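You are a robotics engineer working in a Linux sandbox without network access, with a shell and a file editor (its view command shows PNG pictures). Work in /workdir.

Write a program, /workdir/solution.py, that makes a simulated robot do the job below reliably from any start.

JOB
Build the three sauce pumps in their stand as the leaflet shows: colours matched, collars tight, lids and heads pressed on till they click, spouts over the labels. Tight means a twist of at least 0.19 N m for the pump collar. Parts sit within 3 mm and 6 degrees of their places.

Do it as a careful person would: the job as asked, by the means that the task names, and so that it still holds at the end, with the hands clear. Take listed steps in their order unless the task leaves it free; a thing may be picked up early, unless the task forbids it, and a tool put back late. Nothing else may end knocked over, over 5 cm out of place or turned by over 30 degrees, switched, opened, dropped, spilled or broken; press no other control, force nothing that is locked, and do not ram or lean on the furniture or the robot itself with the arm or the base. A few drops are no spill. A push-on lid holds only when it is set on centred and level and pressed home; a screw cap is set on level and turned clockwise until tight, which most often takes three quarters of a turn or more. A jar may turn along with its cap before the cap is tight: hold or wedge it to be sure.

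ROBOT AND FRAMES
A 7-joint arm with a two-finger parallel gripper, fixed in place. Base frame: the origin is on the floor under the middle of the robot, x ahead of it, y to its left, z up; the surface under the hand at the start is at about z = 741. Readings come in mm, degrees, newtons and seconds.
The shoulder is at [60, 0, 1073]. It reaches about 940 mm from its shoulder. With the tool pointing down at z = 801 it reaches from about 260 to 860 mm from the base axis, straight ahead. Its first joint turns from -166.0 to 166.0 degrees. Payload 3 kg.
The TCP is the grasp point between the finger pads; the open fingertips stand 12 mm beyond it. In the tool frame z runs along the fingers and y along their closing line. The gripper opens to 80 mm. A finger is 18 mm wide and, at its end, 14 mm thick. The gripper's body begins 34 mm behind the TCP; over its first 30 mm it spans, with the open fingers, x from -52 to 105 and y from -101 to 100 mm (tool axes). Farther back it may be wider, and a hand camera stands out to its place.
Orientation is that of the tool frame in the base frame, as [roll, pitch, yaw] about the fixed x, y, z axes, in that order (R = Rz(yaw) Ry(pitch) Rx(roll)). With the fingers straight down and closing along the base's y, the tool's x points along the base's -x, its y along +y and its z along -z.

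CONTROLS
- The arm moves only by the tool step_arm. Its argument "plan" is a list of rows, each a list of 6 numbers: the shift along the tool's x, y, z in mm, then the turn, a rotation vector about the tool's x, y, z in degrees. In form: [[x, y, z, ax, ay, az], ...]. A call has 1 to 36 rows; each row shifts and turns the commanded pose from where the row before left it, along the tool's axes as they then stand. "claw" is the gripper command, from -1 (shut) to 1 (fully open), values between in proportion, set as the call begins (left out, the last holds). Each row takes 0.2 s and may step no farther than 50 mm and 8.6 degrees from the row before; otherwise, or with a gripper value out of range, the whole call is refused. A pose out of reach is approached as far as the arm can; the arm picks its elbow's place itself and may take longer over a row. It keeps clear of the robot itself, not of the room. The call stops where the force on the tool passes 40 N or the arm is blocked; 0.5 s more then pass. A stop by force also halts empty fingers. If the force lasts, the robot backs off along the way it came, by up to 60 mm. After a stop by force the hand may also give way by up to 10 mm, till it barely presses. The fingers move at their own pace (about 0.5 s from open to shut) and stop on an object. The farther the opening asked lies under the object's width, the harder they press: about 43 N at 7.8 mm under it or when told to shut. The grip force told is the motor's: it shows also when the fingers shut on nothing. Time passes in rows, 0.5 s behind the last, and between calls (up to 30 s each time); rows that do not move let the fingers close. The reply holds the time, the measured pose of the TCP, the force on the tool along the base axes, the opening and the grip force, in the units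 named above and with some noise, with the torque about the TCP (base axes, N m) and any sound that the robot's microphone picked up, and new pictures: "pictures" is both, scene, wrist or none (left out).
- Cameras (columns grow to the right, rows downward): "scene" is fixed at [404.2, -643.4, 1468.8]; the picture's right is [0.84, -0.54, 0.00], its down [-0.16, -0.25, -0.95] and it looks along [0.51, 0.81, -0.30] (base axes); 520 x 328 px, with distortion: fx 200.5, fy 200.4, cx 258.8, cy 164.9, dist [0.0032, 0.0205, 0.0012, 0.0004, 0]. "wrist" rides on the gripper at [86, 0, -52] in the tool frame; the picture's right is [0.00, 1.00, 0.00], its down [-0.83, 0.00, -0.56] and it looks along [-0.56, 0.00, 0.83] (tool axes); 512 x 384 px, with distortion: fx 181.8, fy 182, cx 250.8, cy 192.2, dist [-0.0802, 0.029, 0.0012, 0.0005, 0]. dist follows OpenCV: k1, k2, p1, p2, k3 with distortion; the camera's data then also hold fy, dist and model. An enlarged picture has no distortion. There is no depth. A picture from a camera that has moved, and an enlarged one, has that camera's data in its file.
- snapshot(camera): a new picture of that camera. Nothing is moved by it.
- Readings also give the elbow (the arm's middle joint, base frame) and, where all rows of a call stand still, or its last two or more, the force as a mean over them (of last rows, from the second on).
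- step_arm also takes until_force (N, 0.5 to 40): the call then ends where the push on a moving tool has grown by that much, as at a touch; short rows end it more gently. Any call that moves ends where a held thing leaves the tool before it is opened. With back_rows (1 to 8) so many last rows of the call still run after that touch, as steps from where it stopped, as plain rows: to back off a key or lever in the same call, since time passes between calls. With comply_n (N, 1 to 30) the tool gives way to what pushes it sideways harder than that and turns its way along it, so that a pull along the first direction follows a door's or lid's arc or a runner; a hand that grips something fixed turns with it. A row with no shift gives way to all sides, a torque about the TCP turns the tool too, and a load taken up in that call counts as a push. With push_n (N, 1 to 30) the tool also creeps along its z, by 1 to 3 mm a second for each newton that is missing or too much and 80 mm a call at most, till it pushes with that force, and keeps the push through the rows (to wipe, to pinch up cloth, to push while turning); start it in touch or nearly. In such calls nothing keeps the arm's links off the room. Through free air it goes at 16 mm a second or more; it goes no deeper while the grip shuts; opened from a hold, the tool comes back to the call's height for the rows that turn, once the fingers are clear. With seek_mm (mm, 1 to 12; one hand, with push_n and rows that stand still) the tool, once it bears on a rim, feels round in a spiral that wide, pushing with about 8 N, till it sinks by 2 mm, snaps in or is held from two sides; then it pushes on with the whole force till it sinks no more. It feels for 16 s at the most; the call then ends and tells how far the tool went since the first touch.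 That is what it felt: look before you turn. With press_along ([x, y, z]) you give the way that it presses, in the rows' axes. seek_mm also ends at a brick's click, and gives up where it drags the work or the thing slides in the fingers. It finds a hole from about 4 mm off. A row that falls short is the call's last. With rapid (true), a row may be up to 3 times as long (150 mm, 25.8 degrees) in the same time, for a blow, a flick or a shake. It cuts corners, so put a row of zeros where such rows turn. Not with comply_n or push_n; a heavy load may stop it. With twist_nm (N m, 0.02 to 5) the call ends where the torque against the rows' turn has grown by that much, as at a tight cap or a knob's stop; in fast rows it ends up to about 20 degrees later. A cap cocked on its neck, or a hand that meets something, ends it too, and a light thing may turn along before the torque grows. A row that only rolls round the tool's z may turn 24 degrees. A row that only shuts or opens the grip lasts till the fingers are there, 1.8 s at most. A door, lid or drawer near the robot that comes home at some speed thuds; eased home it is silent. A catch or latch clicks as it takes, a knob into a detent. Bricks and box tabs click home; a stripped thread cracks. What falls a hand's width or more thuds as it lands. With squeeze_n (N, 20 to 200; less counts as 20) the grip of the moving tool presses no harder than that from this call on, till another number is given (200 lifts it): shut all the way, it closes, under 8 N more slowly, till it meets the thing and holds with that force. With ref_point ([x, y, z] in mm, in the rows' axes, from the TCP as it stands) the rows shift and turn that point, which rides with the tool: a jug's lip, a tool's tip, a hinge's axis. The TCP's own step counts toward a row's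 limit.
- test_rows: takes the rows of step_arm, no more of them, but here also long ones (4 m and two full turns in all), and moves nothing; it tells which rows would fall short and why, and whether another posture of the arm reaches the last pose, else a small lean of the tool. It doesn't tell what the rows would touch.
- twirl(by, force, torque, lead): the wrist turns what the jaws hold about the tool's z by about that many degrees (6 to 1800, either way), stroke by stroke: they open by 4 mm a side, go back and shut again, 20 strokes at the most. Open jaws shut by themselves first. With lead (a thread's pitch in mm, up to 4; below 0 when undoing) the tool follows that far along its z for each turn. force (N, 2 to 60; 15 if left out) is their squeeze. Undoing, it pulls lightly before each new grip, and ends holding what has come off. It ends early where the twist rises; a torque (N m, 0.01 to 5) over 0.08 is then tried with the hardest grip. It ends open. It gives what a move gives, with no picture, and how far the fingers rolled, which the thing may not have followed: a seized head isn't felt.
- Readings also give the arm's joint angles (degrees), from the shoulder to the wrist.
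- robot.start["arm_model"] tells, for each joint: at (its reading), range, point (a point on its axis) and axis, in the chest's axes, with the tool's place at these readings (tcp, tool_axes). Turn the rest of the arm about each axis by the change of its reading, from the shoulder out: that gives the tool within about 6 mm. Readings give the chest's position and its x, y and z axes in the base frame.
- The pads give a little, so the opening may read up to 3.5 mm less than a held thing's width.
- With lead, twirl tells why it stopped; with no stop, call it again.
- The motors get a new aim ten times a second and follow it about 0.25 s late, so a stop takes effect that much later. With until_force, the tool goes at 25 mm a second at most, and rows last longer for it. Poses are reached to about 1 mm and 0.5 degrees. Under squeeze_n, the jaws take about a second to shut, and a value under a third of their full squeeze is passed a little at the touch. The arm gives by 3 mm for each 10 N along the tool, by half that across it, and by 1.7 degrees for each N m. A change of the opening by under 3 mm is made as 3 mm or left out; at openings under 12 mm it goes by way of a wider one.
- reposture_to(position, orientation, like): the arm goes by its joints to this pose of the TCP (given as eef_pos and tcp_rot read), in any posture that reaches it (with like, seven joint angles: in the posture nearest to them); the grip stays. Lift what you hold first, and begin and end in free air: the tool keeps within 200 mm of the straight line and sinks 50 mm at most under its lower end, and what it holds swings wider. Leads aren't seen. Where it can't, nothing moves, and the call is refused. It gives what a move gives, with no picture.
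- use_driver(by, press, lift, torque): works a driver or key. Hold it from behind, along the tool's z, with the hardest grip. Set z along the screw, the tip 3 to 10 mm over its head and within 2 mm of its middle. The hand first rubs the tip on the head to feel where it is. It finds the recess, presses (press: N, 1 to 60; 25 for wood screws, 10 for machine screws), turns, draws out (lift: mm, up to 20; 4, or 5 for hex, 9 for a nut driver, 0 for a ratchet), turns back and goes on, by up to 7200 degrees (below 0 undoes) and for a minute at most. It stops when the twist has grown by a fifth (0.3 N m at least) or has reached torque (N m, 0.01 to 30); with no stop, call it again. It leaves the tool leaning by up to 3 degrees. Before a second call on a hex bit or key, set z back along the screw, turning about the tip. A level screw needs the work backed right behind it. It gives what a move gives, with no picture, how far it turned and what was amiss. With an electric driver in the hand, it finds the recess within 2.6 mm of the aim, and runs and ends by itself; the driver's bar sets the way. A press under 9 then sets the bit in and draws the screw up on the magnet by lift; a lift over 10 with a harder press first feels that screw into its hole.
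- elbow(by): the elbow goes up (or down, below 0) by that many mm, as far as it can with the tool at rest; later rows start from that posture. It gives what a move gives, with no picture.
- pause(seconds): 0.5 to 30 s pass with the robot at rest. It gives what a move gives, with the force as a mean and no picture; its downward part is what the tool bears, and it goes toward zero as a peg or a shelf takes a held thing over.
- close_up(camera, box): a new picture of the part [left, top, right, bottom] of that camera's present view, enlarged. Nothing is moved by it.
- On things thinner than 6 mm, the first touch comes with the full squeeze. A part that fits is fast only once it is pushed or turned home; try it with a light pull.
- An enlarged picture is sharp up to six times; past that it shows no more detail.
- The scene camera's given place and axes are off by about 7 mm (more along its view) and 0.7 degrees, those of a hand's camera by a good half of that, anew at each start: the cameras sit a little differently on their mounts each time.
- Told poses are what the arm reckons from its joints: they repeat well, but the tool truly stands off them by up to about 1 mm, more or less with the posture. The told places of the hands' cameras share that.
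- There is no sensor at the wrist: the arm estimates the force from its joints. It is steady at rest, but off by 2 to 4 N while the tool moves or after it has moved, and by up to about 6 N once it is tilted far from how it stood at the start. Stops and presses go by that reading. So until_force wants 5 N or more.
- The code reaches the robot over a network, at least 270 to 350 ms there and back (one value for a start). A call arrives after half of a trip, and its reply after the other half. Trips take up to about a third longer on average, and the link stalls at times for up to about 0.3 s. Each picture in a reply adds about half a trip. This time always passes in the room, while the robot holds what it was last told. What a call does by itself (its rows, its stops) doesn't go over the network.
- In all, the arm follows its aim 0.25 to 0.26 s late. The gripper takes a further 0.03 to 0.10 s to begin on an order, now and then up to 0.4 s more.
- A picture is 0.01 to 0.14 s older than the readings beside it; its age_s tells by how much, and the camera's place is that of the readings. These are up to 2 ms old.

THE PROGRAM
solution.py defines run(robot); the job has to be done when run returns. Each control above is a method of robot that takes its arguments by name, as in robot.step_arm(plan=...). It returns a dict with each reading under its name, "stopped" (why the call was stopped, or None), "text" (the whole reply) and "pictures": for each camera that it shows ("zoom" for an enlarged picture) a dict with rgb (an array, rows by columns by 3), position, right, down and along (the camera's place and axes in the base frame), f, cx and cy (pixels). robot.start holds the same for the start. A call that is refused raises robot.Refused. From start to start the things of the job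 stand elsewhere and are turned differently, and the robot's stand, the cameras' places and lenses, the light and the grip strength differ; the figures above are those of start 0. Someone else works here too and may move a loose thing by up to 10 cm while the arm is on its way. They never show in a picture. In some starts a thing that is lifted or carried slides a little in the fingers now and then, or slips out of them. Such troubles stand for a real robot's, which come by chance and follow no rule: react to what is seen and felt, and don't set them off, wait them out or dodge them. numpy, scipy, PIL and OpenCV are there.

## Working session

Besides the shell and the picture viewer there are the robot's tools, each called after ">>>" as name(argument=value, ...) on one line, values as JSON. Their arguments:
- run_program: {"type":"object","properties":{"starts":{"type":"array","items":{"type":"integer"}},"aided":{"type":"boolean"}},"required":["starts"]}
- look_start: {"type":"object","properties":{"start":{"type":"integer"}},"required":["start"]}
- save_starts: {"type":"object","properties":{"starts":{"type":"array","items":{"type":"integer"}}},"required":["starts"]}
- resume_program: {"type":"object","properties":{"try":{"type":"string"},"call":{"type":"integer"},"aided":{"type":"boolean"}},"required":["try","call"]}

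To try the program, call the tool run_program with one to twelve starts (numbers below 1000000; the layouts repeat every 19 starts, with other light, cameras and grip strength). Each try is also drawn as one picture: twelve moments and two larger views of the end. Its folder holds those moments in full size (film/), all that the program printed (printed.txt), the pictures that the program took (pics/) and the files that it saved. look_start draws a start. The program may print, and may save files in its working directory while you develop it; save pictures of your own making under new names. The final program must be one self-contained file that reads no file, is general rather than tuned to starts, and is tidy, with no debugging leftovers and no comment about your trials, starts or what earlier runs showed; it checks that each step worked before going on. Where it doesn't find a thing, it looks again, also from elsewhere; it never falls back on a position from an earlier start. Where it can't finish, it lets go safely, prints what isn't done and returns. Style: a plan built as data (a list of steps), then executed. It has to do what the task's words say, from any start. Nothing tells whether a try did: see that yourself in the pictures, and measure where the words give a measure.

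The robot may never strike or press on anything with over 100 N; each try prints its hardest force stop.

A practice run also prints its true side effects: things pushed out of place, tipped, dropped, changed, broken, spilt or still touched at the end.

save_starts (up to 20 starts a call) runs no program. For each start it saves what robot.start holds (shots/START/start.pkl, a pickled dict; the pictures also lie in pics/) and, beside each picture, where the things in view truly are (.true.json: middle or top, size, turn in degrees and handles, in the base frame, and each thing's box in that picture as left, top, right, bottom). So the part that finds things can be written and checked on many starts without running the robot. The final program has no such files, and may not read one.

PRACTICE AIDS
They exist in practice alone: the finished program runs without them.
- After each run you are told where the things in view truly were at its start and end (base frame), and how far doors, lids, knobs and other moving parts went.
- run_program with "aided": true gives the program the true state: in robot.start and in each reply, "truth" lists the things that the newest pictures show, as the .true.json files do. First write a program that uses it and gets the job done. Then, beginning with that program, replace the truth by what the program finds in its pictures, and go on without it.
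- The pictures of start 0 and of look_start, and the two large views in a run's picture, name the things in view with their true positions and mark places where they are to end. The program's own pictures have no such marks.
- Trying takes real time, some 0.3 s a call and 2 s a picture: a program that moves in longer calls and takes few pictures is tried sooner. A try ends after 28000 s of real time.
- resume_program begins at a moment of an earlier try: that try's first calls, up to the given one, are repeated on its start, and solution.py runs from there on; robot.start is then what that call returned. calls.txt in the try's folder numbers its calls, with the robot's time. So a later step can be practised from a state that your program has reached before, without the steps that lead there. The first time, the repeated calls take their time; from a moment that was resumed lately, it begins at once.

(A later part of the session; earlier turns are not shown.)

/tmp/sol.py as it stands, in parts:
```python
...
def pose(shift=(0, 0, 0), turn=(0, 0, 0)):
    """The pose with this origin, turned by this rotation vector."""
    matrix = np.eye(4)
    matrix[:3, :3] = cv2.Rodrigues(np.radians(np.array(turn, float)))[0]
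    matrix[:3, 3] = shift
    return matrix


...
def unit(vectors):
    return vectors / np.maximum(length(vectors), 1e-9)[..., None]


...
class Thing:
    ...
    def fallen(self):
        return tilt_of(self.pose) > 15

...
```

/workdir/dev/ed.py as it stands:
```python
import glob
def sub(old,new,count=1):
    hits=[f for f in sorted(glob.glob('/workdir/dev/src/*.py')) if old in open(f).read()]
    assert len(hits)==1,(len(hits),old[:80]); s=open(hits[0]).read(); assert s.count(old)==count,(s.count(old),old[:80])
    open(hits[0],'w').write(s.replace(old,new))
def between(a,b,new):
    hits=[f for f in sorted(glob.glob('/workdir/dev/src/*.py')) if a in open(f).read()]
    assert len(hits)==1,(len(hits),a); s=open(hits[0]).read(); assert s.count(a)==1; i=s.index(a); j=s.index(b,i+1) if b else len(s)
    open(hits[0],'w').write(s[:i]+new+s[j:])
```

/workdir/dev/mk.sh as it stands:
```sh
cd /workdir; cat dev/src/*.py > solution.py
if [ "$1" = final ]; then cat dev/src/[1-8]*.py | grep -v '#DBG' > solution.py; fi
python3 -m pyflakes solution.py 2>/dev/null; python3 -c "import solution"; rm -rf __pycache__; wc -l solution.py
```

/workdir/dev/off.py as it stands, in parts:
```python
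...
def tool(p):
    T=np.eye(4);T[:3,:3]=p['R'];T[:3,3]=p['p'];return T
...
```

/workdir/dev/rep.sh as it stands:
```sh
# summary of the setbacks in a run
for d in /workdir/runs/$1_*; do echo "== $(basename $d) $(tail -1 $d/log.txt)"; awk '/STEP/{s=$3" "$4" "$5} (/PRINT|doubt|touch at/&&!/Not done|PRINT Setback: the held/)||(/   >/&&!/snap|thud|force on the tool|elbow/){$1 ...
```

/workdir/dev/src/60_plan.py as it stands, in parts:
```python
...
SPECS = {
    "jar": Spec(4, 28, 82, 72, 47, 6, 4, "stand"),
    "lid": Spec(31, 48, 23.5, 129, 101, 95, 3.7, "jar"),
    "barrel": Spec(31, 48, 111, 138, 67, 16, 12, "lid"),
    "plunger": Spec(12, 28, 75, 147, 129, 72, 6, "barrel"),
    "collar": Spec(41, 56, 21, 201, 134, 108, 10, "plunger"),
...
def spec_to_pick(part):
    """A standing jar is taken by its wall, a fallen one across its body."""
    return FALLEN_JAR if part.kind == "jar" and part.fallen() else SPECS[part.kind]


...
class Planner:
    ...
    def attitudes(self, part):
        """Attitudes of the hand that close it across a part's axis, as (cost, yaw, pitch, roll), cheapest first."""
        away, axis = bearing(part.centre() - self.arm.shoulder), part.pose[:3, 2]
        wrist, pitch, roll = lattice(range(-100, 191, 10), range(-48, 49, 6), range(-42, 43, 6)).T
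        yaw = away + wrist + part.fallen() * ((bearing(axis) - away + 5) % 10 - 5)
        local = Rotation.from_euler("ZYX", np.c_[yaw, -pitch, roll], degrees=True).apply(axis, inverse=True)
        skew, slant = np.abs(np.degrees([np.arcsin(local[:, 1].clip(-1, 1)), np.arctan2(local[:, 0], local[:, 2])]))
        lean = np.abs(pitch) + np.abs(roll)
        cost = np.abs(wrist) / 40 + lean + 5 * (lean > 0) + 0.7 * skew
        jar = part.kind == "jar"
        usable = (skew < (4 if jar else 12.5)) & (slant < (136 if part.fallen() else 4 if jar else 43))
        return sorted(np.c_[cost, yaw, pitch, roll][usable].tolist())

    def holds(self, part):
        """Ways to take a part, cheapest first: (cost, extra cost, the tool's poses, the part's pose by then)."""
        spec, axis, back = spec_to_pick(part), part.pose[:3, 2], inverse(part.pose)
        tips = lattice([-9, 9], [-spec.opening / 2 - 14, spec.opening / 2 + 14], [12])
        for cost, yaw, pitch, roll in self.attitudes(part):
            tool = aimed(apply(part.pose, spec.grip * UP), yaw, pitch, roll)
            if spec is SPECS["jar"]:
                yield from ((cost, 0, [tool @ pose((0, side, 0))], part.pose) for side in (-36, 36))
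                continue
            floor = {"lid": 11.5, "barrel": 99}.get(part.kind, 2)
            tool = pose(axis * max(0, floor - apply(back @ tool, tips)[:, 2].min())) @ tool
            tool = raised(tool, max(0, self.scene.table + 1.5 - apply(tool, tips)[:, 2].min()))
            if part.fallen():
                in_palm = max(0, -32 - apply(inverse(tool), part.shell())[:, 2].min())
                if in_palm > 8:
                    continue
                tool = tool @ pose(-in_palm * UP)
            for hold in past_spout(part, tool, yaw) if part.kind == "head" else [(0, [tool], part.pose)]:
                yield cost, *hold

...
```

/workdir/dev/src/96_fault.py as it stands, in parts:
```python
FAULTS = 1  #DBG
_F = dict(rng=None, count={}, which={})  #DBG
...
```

```bash
cd /workdir/dev && cat > p.py <<'EOF'
from ed import *
sub('''        cost = np.abs(wrist) / 40 + lean + 5 * (lean > 0) + 0.7 * skew
        jar = part.kind == "jar"
        usable = (skew < (4 if jar else 12.5)) & (slant < (136 if part.fallen() else 4 if jar else 43))
''','''        cost = np.abs(wrist) / 40 + lean + 5 * (lean > 0)
        if spec_to_pick(part) is SPECS["jar"]:
            usable = slant < 4
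        else:
            cost += 0.7 * skew
            usable = (skew < (4 if part.kind == "jar" else 12.5)) & (slant < (136 if part.fallen() else 43))
''')
sub('''                yield from ((cost, 0, [tool @ pose((0, side, 0))], part.pose) for side in (-36, 36))
''','''                across = unit(np.cross(axis, np.cross(tool[:3, 1], axis)))
                yield from ((cost, 0, [pose(36 * side * across) @ tool], part.pose)
                            for side in (-1, 1) if side * tool[:3, 1] @ axis < 0.07)
''')
sub('FAULTS = 1  #DBG','FAULTS = 0  #DBG')
EOF
python3 p.py && sh mk.sh && nproc && cat fake.py | head -80; diff <(sed -n '/def attitudes/,/def outlook/p' src_021/60_plan.py) <(sed -n '/def attitudes/,/def outlook/p' src/60_plan.py)
```

```text
1880 solution.py
2
# dry run: a kinematic stand-in that checks the code paths for crashes
from off import *
import os
n=int(sys.argv[1]); os.makedirs(f'/tmp/fk{n}',exist_ok=True); os.chdir(f'/tmp/fk{n}'); P=load(n) if 0 else None
st=pickle.load(open('/workdir/shots/0/start.pkl','rb'))
class R:
    Refused=ValueError
    def __init__(s):
        s.start=st; s.T=pose(st['eef_pos'])@DOWN; s.C=inverse(s.T)@camera_of(st['pictures']['wrist']); s.gap=80; s.rows=0; s.b=None
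    def pic(s):
        C=s.T@s.C; return dict(st['pictures']['wrist'],position=C[:3,3],right=C[:3,0],down=C[:3,1],along=C[:3,2])
    def snapshot(s,camera): return dict(text='',pictures=dict(wrist=s.pic()))
    def close_up(s,camera,box): return dict(text='',pictures=dict(zoom=s.pic()))
    def step_arm(s,plan,claw=None,until_force=0,**k):
        assert 1<=len(plan)<=36
        for r in plan:
            assert length(r[:3])<=50 and (length(r[3:])<=8.6 or (abs(r[5])<=24 and length(r[3:5])<1e-9 and length(r[:2])<1e-9)),r
            s.T=s.T@pose(r[:3],r[3:]); s.rows+=1
            a=sol._S['arm']
            if not a.reaches(s.T): sol.log('UNREACH',a.polar(s.T),a.stretch(s.T))
        if claw is not None: s.gap=40*(claw+1) if claw>-1 else s.w
        return dict(st,eef_pos=s.T[:3,3].round(1),tcp_rot=Rotation.from_matrix(s.T[:3,:3]).as_euler('xyz',degrees=True).round(1),finger_gap=s.gap,gripper_force=40*(s.gap==getattr(s,"w",0)),ft_torque=[0,0,.4*(s.gap==41)],ft_force=[0,0,20],text='heard: snap'*(until_force==22))
r=R()
def survey(s):
    sc=scene(n); s.scene.table,s.scene.top=sc.table,sc.top
    for a,b in zip([s.scene.stand,s.scene.leaflet,*s.scene.racks,*s.scene.parts],[sc.stand,sc.leaflet,*sc.racks,*sc.parts]): a.pose=b.pose
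sol.Scout.survey=survey; sol.fit=lambda *a,**k:.9; sol.match=lambda *a,**k:.9; sol.coloured=lambda *a:1
pk=sol.Builder.pick
def pick(s,part,seat=None): r.w=SPECS[part.kind].width; return pk(s,part,seat)
sol.Builder.pick=pick
tl=sol.Builder.thread_left; sol.Builder.thread_left=lambda *a:0*tl(*a); sol.FAULTS=0
sol.run(r); print(r.rows,sol._S['calls'])
1,54c1,15
< def attitudes(pitches, rolls, roll_cost):
<     """Attitudes of the hand, as (cost, wrist, pitch, roll), the cheapest first."""
<     return sorted((abs(wrist) / 40 + abs(pitch) + roll_cost * abs(roll) + 5 * bool(pitch or roll), wrist, pitch, roll)
<                   for wrist, pitch, roll in itertools.product(range(-100, 191, 10), pitches, rolls))
< 
< 
< def squared(part, tool, at):
<     """The pose that a part standing so takes once the pads have closed on it."""
<     grip = inverse(tool) @ at
<     grip = pose(turn=leaning(grip[:3, 2], grip[:3, 2] * [1, 0, 1])) @ grip
<     grip[1, 3] = np.sign(grip[1, 3]) * 34.6 * (part.kind == "jar")
<     return tool @ grip
< 
< 
< def past_spout(head, tool, yaw):
<     """Holds of a head with the tool so. A spout that is in a finger's way is first swept aside by it."""
<     spout = wrap(bearing(-head.pose[:, 1]) - yaw)
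<     if not 37 < abs(spout) < 143:
<         yield 6 * (abs(spout) > 162) + 2 * (20 < abs(spout) < 150), [tool], head.pose
<         return
<     for side, swept in ((1, 30), (-1, 150)):
<         slope, slant = side / np.tan(np.radians(abs(spout))), np.sin(np.radians(abs(spout)))
<         start = min(22 * slope, 37 * slope) - 4.2 / slant - 12.5
<         way = [pose(side * shift * heading(yaw)) @ tool for shift in (start, 21, 0)]
<         yield 12, way, head.pose @ pose(turn=(np.sign(spout) * swept - spout) * UP)
< 
< 
< class Planner:
<     """Chooses grasps and ways that keep the hand clear of everything else."""
< 
<     def __init__(self, arm, scene):
<         self.arm, self.scene = arm, scene
< 
<     def ceiling(self):
<         """A height above everything that stands on the table."""
<         tops = [apply(part.pose, part.points)[:, 2].max() for part in self.scene.others(self.arm.held, self.scene.leaflet)]
<         return max([self.scene.table + 120, *tops]) + 14
< 
<     def clearance(self, tools, gap, obstacles):
<         """The least distance of the hand and the arm's wrist from these points at these poses, up to 25."""
<         room, boxes = 25.0, hand_boxes(gap)
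<         for tool in tools:
<             back = inverse(tool)
<             local, inward = apply(back, obstacles), heading(bearing(apply(back, self.arm.shoulder)))
<             wrist = local[local[:, 2] < -130] - 88 * inward + 207 * UP
<             wrist = np.maximum(np.hypot(wrist @ inward, wrist[:, 2]) - 52,
<                                np.abs(wrist @ [-inward[1], inward[0], 0] - 36) - 94)
<             local = local[(np.abs(local - [25, 0, -130]) < [110, 130, 170]).all(1)]
<             room = min(wrist.min(initial=room), box_distance(boxes[:, 0], boxes[:, 1], local[:, None]).min(initial=room))
<         return room
< 
<     def seat(self, kind, sauce):
<         """Where a part of this kind belongs in this sauce's pump."""
<         return self.scene.stand.pose @ pose((RING_PITCH * (SAUCES.index(sauce) - 1), 0, SPECS[kind].seat))
---
>     def attitudes(self, part):
>         """Attitudes of the hand that close it across a part's axis, as (cost, yaw, pitch, roll), cheapest first."""
>         away, axis = bearing(part.centre() - self.arm.shoulder), part.pose[:3, 2]
>         wrist, pitch, roll = lattice(range(-100, 191, 10), range(-48, 49, 6), range(-42, 43, 6)).T
>         yaw = away + wrist + part.fallen() * ((bearing(axis) - away + 5) % 10 - 5)
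>         local = Rotation.from_euler("ZYX", np.c_[yaw, -pitch, roll], degrees=True).apply(axis, inverse=True)
>         skew, slant = np.abs(np.degrees([np.arcsin(local[:, 1].clip(-1, 1)), np.arctan2(local[:, 0], local[:, 2])]))
>         lean = np.abs(pitch) + np.abs(roll)
>         cost = np.abs(wrist) / 40 + lean + 5 * (lean > 0)
>         if spec_to_pick(part) is SPECS["jar"]:
>             usable = slant < 4
>         else:
>             cost += 0.7 * skew
>             usable = (skew < (4 if part.kind == "jar" else 12.5)) & (slant < (136 if part.fallen() else 43))
>         return sorted(np.c_[cost, yaw, pitch, roll][usable].tolist())
58,71c19,36
<         spec, foot = SPECS[part.kind], part.pose[:3, 3]
<         away = bearing(foot - self.arm.shoulder)
<         if part.kind == "jar":
<             for (cost, wrist, _, roll), side in itertools.product(attitudes([0], range(-42, 43, 6), 1), (-90, 90)):
<                 tool = aimed(foot + 36 * heading(away + wrist + side) + spec.grip * UP, away + wrist, roll=roll)
<                 if roll * side <= 0:
<                     yield cost, 0, [tool], part.pose
<             return
<         floor = foot[2] + {"lid": 11.5, "barrel": 99}.get(part.kind, 2)
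<         for cost, wrist, pitch, roll in attitudes(range(-42, 43, 6), range(-12, 13, 6), 1.7):
<             tool = aimed(apply(part.pose, spec.grip * UP), away + wrist, pitch, roll)
<             tips = apply(tool, lattice([-9, 9], [-spec.opening / 2 - 14, spec.opening / 2 + 14], [12]))
<             tool = raised(tool, max(0, floor - tips[:, 2].min()))
<             for hold in past_spout(part, tool, away + wrist) if part.kind == "head" else [(0, [tool], part.pose)]:
---
>         spec, axis, back = spec_to_pick(part), part.pose[:3, 2], inverse(part.pose)
>         tips = lattice([-9, 9], [-spec.opening / 2 - 14, spec.opening / 2 + 14], [12])
>         for cost, yaw, pitch, roll in self.attitudes(part):
>             tool = aimed(apply(part.pose, spec.grip * UP), yaw, pitch, roll)
>             if spec is SPECS["jar"]:
>                 across = unit(np.cross(axis, np.cross(tool[:3, 1], axis)))
>                 yield from ((cost, 0, [pose(36 * side * across) @ tool], part.pose)
>                             for side in (-1, 1) if side * tool[:3, 1] @ axis < 0.07)
>                 continue
>             floor = {"lid": 11.5, "barrel": 99}.get(part.kind, 2)
>             tool = pose(axis * max(0, floor - apply(back @ tool, tips)[:, 2].min())) @ tool
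>             tool = raised(tool, max(0, self.scene.table + 1.5 - apply(tool, tips)[:, 2].min()))
>             if part.fallen():
>                 in_palm = max(0, -32 - apply(inverse(tool), part.shell())[:, 2].min())
>                 if in_palm > 8:
>                     continue
>                 tool = tool @ pose(-in_palm * UP)
>             for hold in past_spout(part, tool, yaw) if part.kind == "head" else [(0, [tool], part.pose)]:
```

```bash
cd /workdir/dev && (for n in 0 2 4 6 8 10 12 14 16 18; do echo "$n: $(python3 fake.py $n 2>&1 | tr '\n' ' ')"; done > /tmp/fa.txt &) ; for n in 15 1 3 5 7 9 11 13 17; do echo "$n: $(python3 fake.py $n 2>&1 | tr '\n' ' ')"; done; sleep 20; cat /tmp/fa.txt
```

```text
15: The three pumps are built. 1811 447 
1: The three pumps are built. 1678 430 
3: The three pumps are built. 1624 432 
5: The three pumps are built. 1816 446 
7: The three pumps are built. 1691 432 
9: The three pumps are built. 1771 428 
11: The three pumps are built. 1668 432 
13: The three pumps are built. 1658 432 
17: The three pumps are built. 1613 428 
0: The three pumps are built. 1651 428 
2: The three pumps are built. 1643 428 
4: The three pumps are built. 1670 428 
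6: The three pumps are built. 1596 429 
8: The three pumps are built. 1658 432 
10: The three pumps are built. 1662 428 
12: The three pumps are built. 1658 428 
14: The three pumps are built. 1656 432 
16: The three pumps are built. 1702 428 
18: The three pumps are built. 1694 436 
```

>>> run_program(starts=[101,102,103,104,105,106,107,108,109,110], aided=false)

```text
start 101: the program ran to its end; ended at 2405 s after 1145 calls; force stops 0; side effects: none; picture: runs/025_start101/film.png
truly, at the start (base frame, mm): sauce stand middle [383.0, 508.0, 771.0], turned -48.0 degrees; tomato jar middle [100.0, 802.0, 795.0], turned 29.0 degrees; pump barrel middle [277.0, 354.0, 805.0], turned -178.0 degrees; pump plunger middle [341.0, 261.0, 800.0], turned -63.0 degrees; mustard jar middle [135.0, 658.0, 795.0], turned 179.0 degrees; pump barrel middle [379.0, 761.0, 805.0], turned -67.0 degrees; pump plunger middle [369.0, 207.0, 800.0], turned -63.0 degrees; barbecue jar middle [257.0, 793.0, 795.0], turned -20.0 degrees; pump barrel middle [31.0, 512.0, 805.0], turned 167.0 degrees; pump plunger middle [396.0, 154.0, 800.0], turned -63.0 degrees; tomato jar lid middle [492.0, 249.0, 760.0], turned 136.0 degrees; pump collar middle [524.0, 572.0, 760.0], turned 119.0 degrees; tomato pump head middle [207.0, 467.0, 759.0], turned 148.0 degrees; mustard jar lid middle [597.0, 367.0, 760.0], turned 128.0 degrees; pump collar middle [325.0, 405.0, 760.0], turned -67.0 degrees; mustard pump head middle [208.0, 383.0, 759.0], turned -38.0 degrees
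truly, at the end (base frame, mm): sauce stand middle [384.0, 508.0, 771.0], turned -48.0 degrees; tomato jar middle [310.0, 591.0, 801.0], turned -102.0 degrees; pump plunger middle [310.0, 590.0, 866.0], turned 103.0 degrees; mustard jar middle [383.0, 510.0, 801.0], turned -133.0 degrees; pump barrel middle [383.0, 510.0, 820.0], turned 8.0 degrees; pump plunger middle [369.0, 207.0, 800.0], turned -63.0 degrees; barbecue jar middle [457.0, 427.0, 801.0], turned -24.0 degrees; pump plunger middle [383.0, 510.0, 866.0], turned 95.0 degrees; tomato jar lid middle [310.0, 591.0, 855.0], turned -28.0 degrees; pump collar middle [310.0, 591.0, 868.0], turned -53.0 degrees; tomato pump head middle [293.0, 575.0, 914.0], turned -48.0 degrees; mustard jar lid middle [383.0, 510.0, 855.0], turned -109.0 degrees; pump collar middle [383.0, 510.0, 868.0], turned 28.0 degrees; mustard pump head middle [365.0, 494.0, 913.0], turned -48.0 degrees; barbecue jar lid middle [457.0, 427.0, 855.0], turned 72.0 degrees; pump collar middle [405.0, 319.0, 760.0], turned -41.0 degrees

start 102: the program ran to its end; ended at 1013 s after 581 calls; force stops 0; side effects: none; picture: runs/025_start102/film.png
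truly, at the start (base frame, mm): sauce stand middle [506.0, 376.0, 766.0], turned -45.0 degrees; tomato jar middle [193.0, 536.0, 790.0], turned -126.0 degrees; pump barrel middle [258.0, 238.0, 799.0], turned -175.0 degrees; pump plunger middle [491.0, 90.0, 795.0], turned -43.0 degrees; mustard jar middle [213.0, 741.0, 790.0], turned -25.0 degrees; pump barrel middle [400.0, 679.0, 799.0], turned -21.0 degrees; pump plunger middle [534.0, 49.0, 795.0], turned -43.0 degrees; barbecue jar middle [318.0, 566.0, 790.0], turned -42.0 degrees; pump barrel middle [267.0, 361.0, 799.0], turned 96.0 degrees; pump plunger middle [578.0, 8.0, 795.0], turned -43.0 degrees; tomato jar lid middle [611.0, 112.0, 755.0], turned 51.0 degrees; pump collar middle [548.0, 484.0, 755.0], turned 118.0 degrees; tomato pump head middle [261.0, 472.0, 754.0], turned 116.0 degrees; mustard jar lid middle [810.0, 328.0, 755.0], turned -82.0 degrees; pump collar middle [342.0, 336.0, 755.0], turned 17.0 degrees; mustard pump head middle [360.0, 182.0, 754.0], turned -126.0 degrees
truly, at the end (base frame, mm): sauce stand middle [506.0, 377.0, 766.0], turned -45.0 degrees; tomato jar middle [428.0, 456.0, 796.0], turned 20.0 degrees; mustard jar middle [506.0, 378.0, 796.0], turned 108.0 degrees; pump plunger middle [506.0, 378.0, 861.0], turned 162.0 degrees; barbecue jar middle [585.0, 301.0, 796.0], turned 70.0 degrees; pump plunger middle [428.0, 456.0, 861.0], turned -177.0 degrees; tomato jar lid middle [428.0, 456.0, 850.0], turned -87.0 degrees; pump collar middle [585.0, 301.0, 863.0], turned 147.0 degrees; tomato pump head middle [412.0, 439.0, 908.0], turned -45.0 degrees; mustard jar lid middle [506.0, 378.0, 850.0], turned 111.0 degrees; pump collar middle [506.0, 378.0,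 863.0], turned 159.0 degrees; mustard pump head middle [489.0, 362.0, 908.0], turned -47.0 degrees; barbecue jar lid middle [585.0, 301.0, 850.0], turned -144.0 degrees; pump collar middle [428.0, 456.0, 863.0], turned -39.0 degrees; barbecue pump head middle [568.0, 284.0, 908.0], turned -45.0 degrees; plunger drying block middle [534.0, 49.0, 758.0], turned -43.0 degrees
The three pumps are built.

start 103: the program ran to its end; ended at 1015 s after 609 calls; force stops 0; side effects: none; picture: runs/025_start103/film.png
truly, at the start (base frame, mm): sauce stand middle [395.0, 496.0, 770.0], turned -39.0 degrees; tomato jar middle [35.0, 753.0, 794.0], turned 18.0 degrees; pump barrel middle [278.0, 406.0, 804.0], turned 178.0 degrees; pump plunger middle [438.0, 192.0, 799.0], turned -55.0 degrees; mustard jar middle [89.0, 621.0, 794.0], turned -39.0 degrees; pump barrel middle [378.0, 705.0, 804.0], turned -60.0 degrees; pump plunger middle [472.0, 142.0, 799.0], turned -55.0 degrees; barbecue jar middle [182.0, 676.0, 794.0], turned -52.0 degrees; pump barrel middle [267.0, 800.0, 804.0], turned -150.0 degrees; pump plunger middle [506.0, 93.0, 799.0], turned -55.0 degrees; tomato jar lid middle [568.0, 239.0, 759.0], turned -46.0 degrees; pump collar middle [485.0, 572.0, 759.0], turned 26.0 degrees; tomato pump head middle [196.0, 342.0, 758.0], turned 68.0 degrees; mustard jar lid middle [687.0, 423.0, 759.0], turned -22.0 degrees; pump collar middle [467.0, 310.0, 759.0], turned -33.0 degrees; mustard pump head middle [371.0, 278.0, 758.0], turned 150.0 degrees
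truly, at the end (base frame, mm): sauce stand middle [396.0, 496.0, 770.0], turned -39.0 degrees; tomato jar middle [312.0, 565.0, 800.0], turned 165.0 degrees; mustard jar middle [395.0, 497.0, 800.0], turned 148.0 degrees; pump plunger middle [396.0, 498.0, 865.0], turned 148.0 degrees; barbecue jar middle [481.0, 428.0, 800.0], turned -11.0 degrees; pump plunger middle [312.0, 565.0, 865.0], turned -167.0 degrees; tomato jar lid middle [312.0, 565.0, 854.0], turned 157.0 degrees; pump collar middle [395.0, 497.0, 867.0], turned 55.0 degrees; tomato pump head middle [297.0, 547.0, 913.0], turned -40.0 degrees; mustard jar lid middle [395.0, 497.0, 854.0], turned -180.0 degrees; pump collar middle [481.0, 428.0, 867.0], turned 14.0 degrees; mustard pump head middle [381.0, 480.0, 912.0], turned -39.0 degrees; barbecue jar lid middle [481.0, 428.0, 854.0], turned 147.0 degrees; pump collar middle [312.0, 565.0, 867.0], turned -14.0 degrees; barbecue pump head middle [466.0, 410.0, 913.0], turned -40.0 degrees; sauce pump leaflet middle [594.0, 734.0, 880.0], turned -35.0 degrees
The three pumps are built.

start 104: the program ran to its end; ended at 966 s after 580 calls; force stops 0; side effects: none; picture: runs/025_start104/film.png
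truly, at the start (base frame, mm): sauce stand middle [546.0, 441.0, 767.0], turned -51.0 degrees; tomato jar middle [499.0, 683.0, 791.0], turned 36.0 degrees; pump barrel middle [188.0, 473.0, 800.0], turned -106.0 degrees; pump plunger middle [471.0, 216.0, 796.0], turned -50.0 degrees; mustard jar middle [314.0, 718.0, 791.0], turned 101.0 degrees; pump barrel middle [163.0, 675.0, 800.0], turned 157.0 degrees; pump plunger middle [509.0, 170.0, 796.0], turned -50.0 degrees; barbecue jar middle [608.0, 553.0, 791.0], turned -49.0 degrees; pump barrel middle [313.0, 544.0, 800.0], turned -9.0 degrees; pump plunger middle [548.0, 124.0, 796.0], turned -50.0 degrees; tomato jar lid middle [628.0, 172.0, 756.0], turned -141.0 degrees; pump collar middle [665.0, 459.0, 756.0], turned 155.0 degrees; tomato pump head middle [317.0, 309.0, 755.0], turned -149.0 degrees; mustard jar lid middle [738.0, 287.0, 756.0], turned 97.0 degrees; pump collar middle [352.0, 372.0, 756.0], turned -25.0 degrees; mustard pump head middle [409.0, 271.0, 755.0], turned -42.0 degrees
truly, at the end (base frame, mm): sauce stand middle [547.0, 441.0, 767.0], turned -51.0 degrees; tomato jar middle [479.0, 528.0, 797.0], turned -148.0 degrees; pump plunger middle [615.0, 354.0, 862.0], turned 104.0 degrees; mustard jar middle [548.0, 442.0, 797.0], turned -86.0 degrees; pump plunger middle [548.0, 441.0, 862.0], turned 127.0 degrees; barbecue jar middle [615.0, 354.0, 797.0], turned 104.0 degrees; pump plunger middle [478.0, 528.0, 862.0], turned 178.0 degrees; tomato jar lid middle [479.0, 528.0, 851.0], turned 22.0 degrees; pump collar middle [615.0, 354.0, 864.0], turned -179.0 degrees; tomato pump head middle [460.0, 513.0, 909.0], turned -52.0 degrees; mustard jar lid middle [548.0,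 442.0, 851.0], turned -165.0 degrees; pump collar middle [548.0, 442.0, 864.0], turned 160.0 degrees; mustard pump head middle [530.0, 427.0, 910.0], turned -52.0 degrees; barbecue jar lid middle [615.0, 354.0, 851.0], turned -134.0 degrees; pump collar middle [479.0, 528.0, 864.0], turned 147.0 degrees; barbecue pump head middle [597.0, 339.0, 909.0], turned -52.0 degrees
The three pumps are built.

start 105: the program ran to its end; ended at 921 s after 576 calls; force stops 0; side effects: none; picture: runs/025_start105/film.png
truly, at the start (base frame, mm): sauce stand middle [583.0, 286.0, 772.0], turned -88.0 degrees; tomato jar middle [549.0, 767.0, 796.0], turned 117.0 degrees; pump barrel middle [436.0, 408.0, 805.0], turned -142.0 degrees; pump plunger middle [335.0, 90.0, 801.0], turned -78.0 degrees; mustard jar middle [452.0, 523.0, 796.0], turned 19.0 degrees; pump barrel middle [289.0, 480.0, 805.0], turned 179.0 degrees; pump plunger middle [347.0, 31.0, 801.0], turned -78.0 degrees; barbecue jar middle [697.0, 540.0, 796.0], turned 130.0 degrees; pump barrel middle [349.0, 690.0, 805.0], turned -3.0 degrees; pump plunger middle [359.0, -27.0, 801.0], turned -78.0 degrees; tomato jar lid middle [376.0, -137.0, 761.0], turned -49.0 degrees; pump collar middle [453.0, 237.0, 761.0], turned 17.0 degrees; tomato pump head middle [348.0, 286.0, 759.0], turned -80.0 degrees; mustard jar lid middle [506.0, -50.0, 761.0], turned 76.0 degrees; pump collar middle [472.0, 332.0, 761.0], turned 59.0 degrees; mustard pump head middle [462.0, 163.0, 759.0], turned -98.0 degrees
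truly, at the end (base frame, mm): sauce stand middle [583.0, 287.0, 772.0], turned -88.0 degrees; tomato jar middle [580.0, 398.0, 802.0], turned -19.0 degrees; pump plunger middle [584.0, 288.0, 867.0], turned 77.0 degrees; mustard jar middle [584.0, 288.0, 802.0], turned -171.0 degrees; pump plunger middle [588.0, 178.0, 867.0], turned 106.0 degrees; barbecue jar middle [588.0, 177.0, 802.0], turned -90.0 degrees; tomato jar lid middle [580.0, 398.0, 856.0], turned -169.0 degrees; pump collar middle [588.0, 177.0, 869.0], turned -135.0 degrees; tomato pump head middle [556.0, 398.0, 914.0], turned -88.0 degrees; mustard jar lid middle [584.0, 288.0, 856.0], turned -71.0 degrees; pump collar middle [580.0, 398.0, 869.0], turned -113.0 degrees; mustard pump head middle [561.0, 288.0, 914.0], turned -89.0 degrees; barbecue jar lid middle [588.0, 177.0, 856.0], turned -62.0 degrees; pump collar middle [584.0, 288.0, 869.0], turned -62.0 degrees; barbecue pump head middle [565.0, 176.0, 914.0], turned -86.0 degrees; sauce pump leaflet middle [822.0, 226.0, 881.0], turned -72.0 degrees
The three pumps are built.

start 106: the program ran to its end; ended at 1001 s after 589 calls; force stops 0; side effects: none; picture: runs/025_start106/film.png
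truly, at the start (base frame, mm): sauce stand middle [486.0, 496.0, 756.0], turned -41.0 degrees; tomato jar middle [206.0, 834.0, 780.0], turned -25.0 degrees; pump barrel middle [124.0, 660.0, 789.0], turned 71.0 degrees; pump plunger middle [456.0, 259.0, 785.0], turned -36.0 degrees; mustard jar middle [18.0, 666.0, 780.0], turned -128.0 degrees; pump barrel middle [204.0, 610.0, 789.0], turned 126.0 degrees; pump plunger middle [504.0, 224.0, 785.0], turned -36.0 degrees; barbecue jar middle [276.0, 662.0, 780.0], turned -145.0 degrees; pump barrel middle [346.0, 727.0, 789.0], turned 0.0 degrees; pump plunger middle [553.0, 189.0, 785.0], turned -36.0 degrees; tomato jar lid middle [658.0, 237.0, 745.0], turned -40.0 degrees; pump collar middle [281.0, 523.0, 745.0], turned 46.0 degrees; tomato pump head middle [461.0, 370.0, 744.0], turned -131.0 degrees; mustard jar lid middle [745.0, 378.0, 745.0], turned -66.0 degrees; pump collar middle [341.0, 416.0, 745.0], turned 126.0 degrees; mustard pump head middle [340.0, 311.0, 744.0], turned -91.0 degrees
truly, at the end (base frame, mm): sauce stand middle [487.0, 497.0, 756.0], turned -41.0 degrees; tomato jar middle [404.0, 570.0, 786.0], turned 170.0 degrees; pump plunger middle [570.0, 425.0, 851.0], turned 131.0 degrees; mustard jar middle [487.0, 498.0, 786.0], turned -33.0 degrees; pump plunger middle [487.0, 498.0, 851.0], turned -178.0 degrees; barbecue jar middle [570.0, 425.0, 786.0], turned -4.0 degrees; pump plunger middle [404.0, 570.0, 851.0], turned 171.0 degrees; tomato jar lid middle [404.0, 570.0, 840.0], turned 169.0 degrees; pump collar middle [404.0, 570.0, 853.0], turned -153.0 degrees; tomato pump head middle [389.0, 552.0, 899.0], turned -40.0 degrees; mustard jar lid middle [487.0, 498.0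, 840.0], turned 135.0 degrees; pump collar middle [570.0, 425.0, 853.0], turned -111.0 degrees; mustard pump head middle [471.0, 481.0, 898.0], turned -42.0 degrees; barbecue jar lid middle [570.0, 425.0, 840.0], turned -70.0 degrees; pump collar middle [487.0, 498.0, 853.0], turned -12.0 degrees; barbecue pump head middle [554.0, 408.0, 898.0], turned -41.0 degrees
The three pumps are built.

start 107: the program ran to its end; ended at 987 s after 599 calls; force stops 0; side effects: none; picture: runs/025_start107/film.png
truly, at the start (base frame, mm): sauce stand middle [517.0, 463.0, 758.0], turned -36.0 degrees; tomato jar middle [119.0, 647.0, 782.0], turned -18.0 degrees; pump barrel middle [294.0, 686.0, 791.0], turned -114.0 degrees; pump plunger middle [553.0, 225.0, 787.0], turned -37.0 degrees; mustard jar middle [255.0, 599.0, 782.0], turned -37.0 degrees; pump barrel middle [96.0, 465.0, 791.0], turned -165.0 degrees; pump plunger middle [601.0, 188.0, 787.0], turned -37.0 degrees; barbecue jar middle [472.0, 672.0, 782.0], turned -47.0 degrees; pump barrel middle [344.0, 757.0, 791.0], turned 18.0 degrees; pump plunger middle [649.0, 152.0, 787.0], turned -37.0 degrees; tomato jar lid middle [692.0, 267.0, 747.0], turned -177.0 degrees; pump collar middle [460.0, 342.0, 747.0], turned -138.0 degrees; tomato pump head middle [356.0, 394.0, 745.0], turned 33.0 degrees; mustard jar lid middle [813.0, 345.0, 747.0], turned 114.0 degrees; pump collar middle [304.0, 491.0, 747.0], turned 59.0 degrees; mustard pump head middle [625.0, 549.0, 745.0], turned 86.0 degrees
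truly, at the end (base frame, mm): sauce stand middle [518.0, 464.0, 758.0], turned -36.0 degrees; tomato jar middle [428.0, 530.0, 788.0], turned 110.0 degrees; pump plunger middle [606.0, 400.0, 853.0], turned 134.0 degrees; mustard jar middle [518.0, 465.0, 788.0], turned 70.0 degrees; pump plunger middle [518.0, 465.0, 853.0], turned 149.0 degrees; barbecue jar middle [607.0, 401.0, 788.0], turned 105.0 degrees; pump plunger middle [428.0, 530.0, 853.0], turned -179.0 degrees; tomato jar lid middle [428.0, 530.0, 842.0], turned -50.0 degrees; pump collar middle [607.0, 401.0, 855.0], turned 8.0 degrees; tomato pump head middle [414.0, 511.0, 900.0], turned -36.0 degrees; mustard jar lid middle [518.0, 465.0, 842.0], turned -49.0 degrees; pump collar middle [428.0, 530.0, 855.0], turned -177.0 degrees; mustard pump head middle [504.0, 446.0, 899.0], turned -38.0 degrees; barbecue jar lid middle [607.0, 401.0, 842.0], turned -51.0 degrees; pump collar middle [518.0, 465.0, 855.0], turned 47.0 degrees; barbecue pump head middle [593.0, 381.0, 900.0], turned -35.0 degrees
The three pumps are built.

start 108: the program ran to its end; ended at 961 s after 569 calls; force stops 0; side effects: none; picture: runs/025_start108/film.png
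truly, at the start (base frame, mm): sauce stand middle [516.0, 563.0, 770.0], turned 125.0 degrees; tomato jar middle [106.0, 733.0, 794.0], turned -39.0 degrees; pump barrel middle [295.0, 580.0, 803.0], turned 66.0 degrees; pump plunger middle [482.0, 219.0, 799.0], turned -50.0 degrees; mustard jar middle [224.0, 648.0, 794.0], turned -54.0 degrees; pump barrel middle [343.0, 543.0, 803.0], turned -12.0 degrees; pump plunger middle [521.0, 173.0, 799.0], turned -50.0 degrees; barbecue jar middle [346.0, 766.0, 794.0], turned -107.0 degrees; pump barrel middle [87.0, 519.0, 803.0], turned 173.0 degrees; pump plunger middle [560.0, 128.0, 799.0], turned -50.0 degrees; tomato jar lid middle [650.0, 84.0, 759.0], turned 132.0 degrees; pump collar middle [386.0, 314.0, 759.0], turned 68.0 degrees; tomato pump head middle [505.0, 342.0, 758.0], turned 39.0 degrees; mustard jar lid middle [697.0, 357.0, 759.0], turned 87.0 degrees; pump collar middle [384.0, 458.0, 759.0], turned 161.0 degrees; mustard pump head middle [773.0, 181.0, 758.0], turned -6.0 degrees
truly, at the end (base frame, mm): sauce stand middle [516.0, 563.0, 770.0], turned 125.0 degrees; tomato jar middle [579.0, 474.0, 800.0], turned 175.0 degrees; pump plunger middle [452.0, 654.0, 865.0], turned 155.0 degrees; mustard jar middle [516.0, 565.0, 800.0], turned 83.0 degrees; pump barrel middle [452.0, 654.0, 819.0], turned 149.0 degrees; pump plunger middle [516.0, 565.0, 865.0], turned 165.0 degrees; barbecue jar middle [452.0, 654.0, 800.0], turned 113.0 degrees; pump plunger middle [579.0, 474.0, 865.0], turned -115.0 degrees; tomato jar lid middle [579.0, 474.0, 854.0], turned 61.0 degrees; pump collar middle [579.0, 474.0, 867.0], turned -20.0 degrees; tomato pump head middle [598.0, 487.0, 913.0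], turned 125.0 degrees; mustard jar lid middle [516.0, 565.0, 854.0], turned -61.0 degrees; pump collar middle [452.0, 654.0, 867.0], turned -30.0 degrees; mustard pump head middle [535.0, 579.0, 913.0], turned 126.0 degrees; barbecue jar lid middle [452.0, 654.0, 854.0], turned 179.0 degrees; pump collar middle [516.0, 565.0, 867.0], turned 142.0 degrees
The three pumps are built.

start 109: the program ran to its end; ended at 937 s after 580 calls; force stops 0; side effects: none; picture: runs/025_start109/film.png
truly, at the start (base frame, mm): sauce stand middle [493.0, 441.0, 756.0], turned -42.0 degrees; tomato jar middle [161.0, 752.0, 780.0], turned -99.0 degrees; pump barrel middle [122.0, 608.0, 789.0], turned -58.0 degrees; pump plunger middle [509.0, 194.0, 785.0], turned -39.0 degrees; mustard jar middle [47.0, 666.0, 780.0], turned 87.0 degrees; pump barrel middle [135.0, 415.0, 789.0], turned -1.0 degrees; pump plunger middle [556.0, 156.0, 785.0], turned -39.0 degrees; barbecue jar middle [296.0, 628.0, 780.0], turned 33.0 degrees; pump barrel middle [422.0, 724.0, 789.0], turned 159.0 degrees; pump plunger middle [603.0, 119.0, 785.0], turned -39.0 degrees; tomato jar lid middle [718.0, 11.0, 745.0], turned -128.0 degrees; pump collar middle [609.0, 533.0, 745.0], turned 42.0 degrees; tomato pump head middle [375.0, 384.0, 744.0], turned -80.0 degrees; mustard jar lid middle [715.0, 270.0, 745.0], turned -143.0 degrees; pump collar middle [543.0, 593.0, 745.0], turned 156.0 degrees; mustard pump head middle [536.0, 85.0, 744.0], turned 50.0 degrees
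truly, at the end (base frame, mm): sauce stand middle [494.0, 442.0, 756.0], turned -42.0 degrees; tomato jar middle [411.0, 516.0, 786.0], turned 45.0 degrees; pump plunger middle [575.0, 369.0, 851.0], turned 120.0 degrees; mustard jar middle [494.0, 443.0, 786.0], turned -168.0 degrees; pump plunger middle [494.0, 443.0, 851.0], turned -166.0 degrees; barbecue jar middle [576.0, 370.0, 786.0], turned 129.0 degrees; pump barrel middle [576.0, 369.0, 805.0], turned -60.0 degrees; pump plunger middle [412.0, 517.0, 851.0], turned -173.0 degrees; tomato jar lid middle [411.0, 516.0, 840.0], turned 93.0 degrees; pump collar middle [494.0, 443.0, 853.0], turned 105.0 degrees; tomato pump head middle [397.0, 499.0, 899.0], turned -41.0 degrees; mustard jar lid middle [494.0, 443.0, 840.0], turned 80.0 degrees; pump collar middle [411.0, 516.0, 853.0], turned -6.0 degrees; mustard pump head middle [479.0, 426.0, 898.0], turned -41.0 degrees; barbecue jar lid middle [576.0, 370.0, 840.0], turned 102.0 degrees; pump collar middle [576.0, 370.0, 853.0], turned 97.0 degrees
The three pumps are built.

start 110: the program ran to its end; ended at 1309 s after 789 calls; force stops 0; side effects: none; picture: runs/025_start110/film.png
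truly, at the start (base frame, mm): sauce stand middle [532.0, 488.0, 755.0], turned -48.0 degrees; tomato jar middle [396.0, 844.0, 779.0], turned 63.0 degrees; pump barrel middle [309.0, 549.0, 788.0], turned 46.0 degrees; pump plunger middle [465.0, 196.0, 784.0], turned -35.0 degrees; mustard jar middle [270.0, 699.0, 779.0], turned -76.0 degrees; pump barrel middle [126.0, 723.0, 788.0], turned 115.0 degrees; pump plunger middle [515.0, 161.0, 784.0], turned -35.0 degrees; barbecue jar middle [569.0, 628.0, 779.0], turned 145.0 degrees; pump barrel middle [298.0, 611.0, 788.0], turned 132.0 degrees; pump plunger middle [564.0, 127.0, 784.0], turned -35.0 degrees; tomato jar lid middle [665.0, 173.0, 744.0], turned -37.0 degrees; pump collar middle [406.0, 464.0, 744.0], turned -71.0 degrees; tomato pump head middle [317.0, 352.0, 742.0], turned -140.0 degrees; mustard jar lid middle [692.0, 318.0, 744.0], turned 129.0 degrees; pump collar middle [470.0, 326.0, 744.0], turned -87.0 degrees; mustard pump head middle [589.0, 259.0, 742.0], turned -129.0 degrees
truly, at the end (base frame, mm): sauce stand middle [533.0, 489.0, 755.0], turned -48.0 degrees; pump plunger middle [607.0, 408.0, 850.0], turned 154.0 degrees; mustard jar middle [533.0, 490.0, 785.0], turned 45.0 degrees; barbecue jar middle [606.0, 408.0, 785.0], turned -31.0 degrees; tomato jar lid middle [460.0, 571.0, 839.0], turned -171.0 degrees; pump collar middle [533.0, 490.0, 852.0], turned 119.0 degrees; tomato pump head middle [442.0, 556.0, 896.0], turned -48.0 degrees; mustard jar lid middle [533.0, 490.0, 839.0], turned -141.0 degrees; pump collar middle [606.0, 408.0, 852.0], turned 39.0 degrees; mustard pump head middle [515.0, 475.0, 897.0], turned -48.0 degrees; barbecue jar lid middle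 [606.0, 408.0, 839.0], turned -112.0 degrees; pump collar middle [460.0, 571.0, 852.0], turned -153.0 degrees; barbecue pump head middle [784.0, 171.0, 742.0], turned 43.0 degrees; plunger drying block middle [515.0, 161.0, 746.0], turned -35.0 degrees
```

```bash
cd /workdir/dev && sh rep.sh 025 150 16
```

```text
== 025_start101 1145 END real 3266.80 cpu 1018.29
      1   [install tomato jar] doubt tomato jar [100.9 801.4 747.5] [185.1 856.3 747.5] 0.98
      1   [install tomato jar] doubt barrel [108.0 716.6 747.5] [108.0 716.6 747.5] 0.17
      1   [install tomato jar] doubt barrel [108.0 716.6 747.5] [108.0 716.6 747.5] 0.11
      1   [install barrel barbecue] doubt barrel [108.0 716.6 747.5] [108.0 716.6 747.5] 0.11
     10   [install barrel barbecue] PRINT Setback: the barrel is nowhere to be seen
== 025_start102  581 END real 1759.43 cpu 66.67
      1   [aim_spout barbecue head] PRINT The three pumps are built.
== 025_start103  609 END real 1791.82 cpu 69.54
      1   [install mustard lid] doubt barbecue lid [702.7 229.9 746.5] [702.7 229.9 746.5] 0.35
      1   [install collar barbecue] doubt rack [471.7 141.9 746.5] [471.7 141.9 746.5] 0.07
      1   [aim_spout barbecue head] PRINT The three pumps are built.
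== 025_start104  580 END real 1684.94 cpu 56.03
      1   [aim_spout barbecue head] PRINT The three pumps are built.
== 025_start105  576 END real 1612.09 cpu 56.40
      1   [install collar tomato] doubt tomato head [370.3 290.2 747.6] [369.9 289.8 747.6] 0.92
      1   [aim_spout barbecue head] PRINT The three pumps are built.
== 025_start106  589 END real 1774.40 cpu 70.86
      1   [install barbecue jar] > step_arm ['stopped in row 8: the held thing left the tool; the commanded pose is now the measured one'] 0.00
      1   [install barbecue jar] PRINT Setback: stopped in row 8: the held thing left the tool; the commanded pose is now the measured one
      1   [install barbecue lid] > step_arm ['stopped in row 4: the held thing left the tool; the commanded pose is now the measured one'] 0.00
      1   [install barbecue lid] PRINT Setback: stopped in row 4: the held thing left the tool; the commanded pose is now the measured one
      1   [aim_spout barbecue head] PRINT The three pumps are built.
== 025_start107  599 END real 1693.78 cpu 73.93
      1   [aim_spout barbecue head] PRINT The three pumps are built.
== 025_start108  569 END real 1664.79 cpu 58.48
      1   [tighten collar tomato] > step_arm ['stopped in row 1: the torque grew by the amount asked; the commanded pose is now the measured one'] 40.00
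      1   [aim_spout barbecue head] PRINT The three pumps are built.
== 025_start109  580 END real 1640.79 cpu 65.84
      1   [aim_spout barbecue head] PRINT The three pumps are built.
== 025_start110  789 END real 2118.66 cpu 197.74
      1   [install collar mustard] doubt rack [223.0 531.2 731.2] [223.0 531.2 731.2] 0.31
      1   [install collar barbecue] doubt rack [514.3 160.9 731.2] [514.3 160.9 731.2] 0.26
      1   [install barbecue head] PRINT Setback: stopped in row 21: the held thing left the tool; the commanded pose is now the measured one
      9   [install barbecue head] PRINT Setback: there is no room to grip the barbecue head
```

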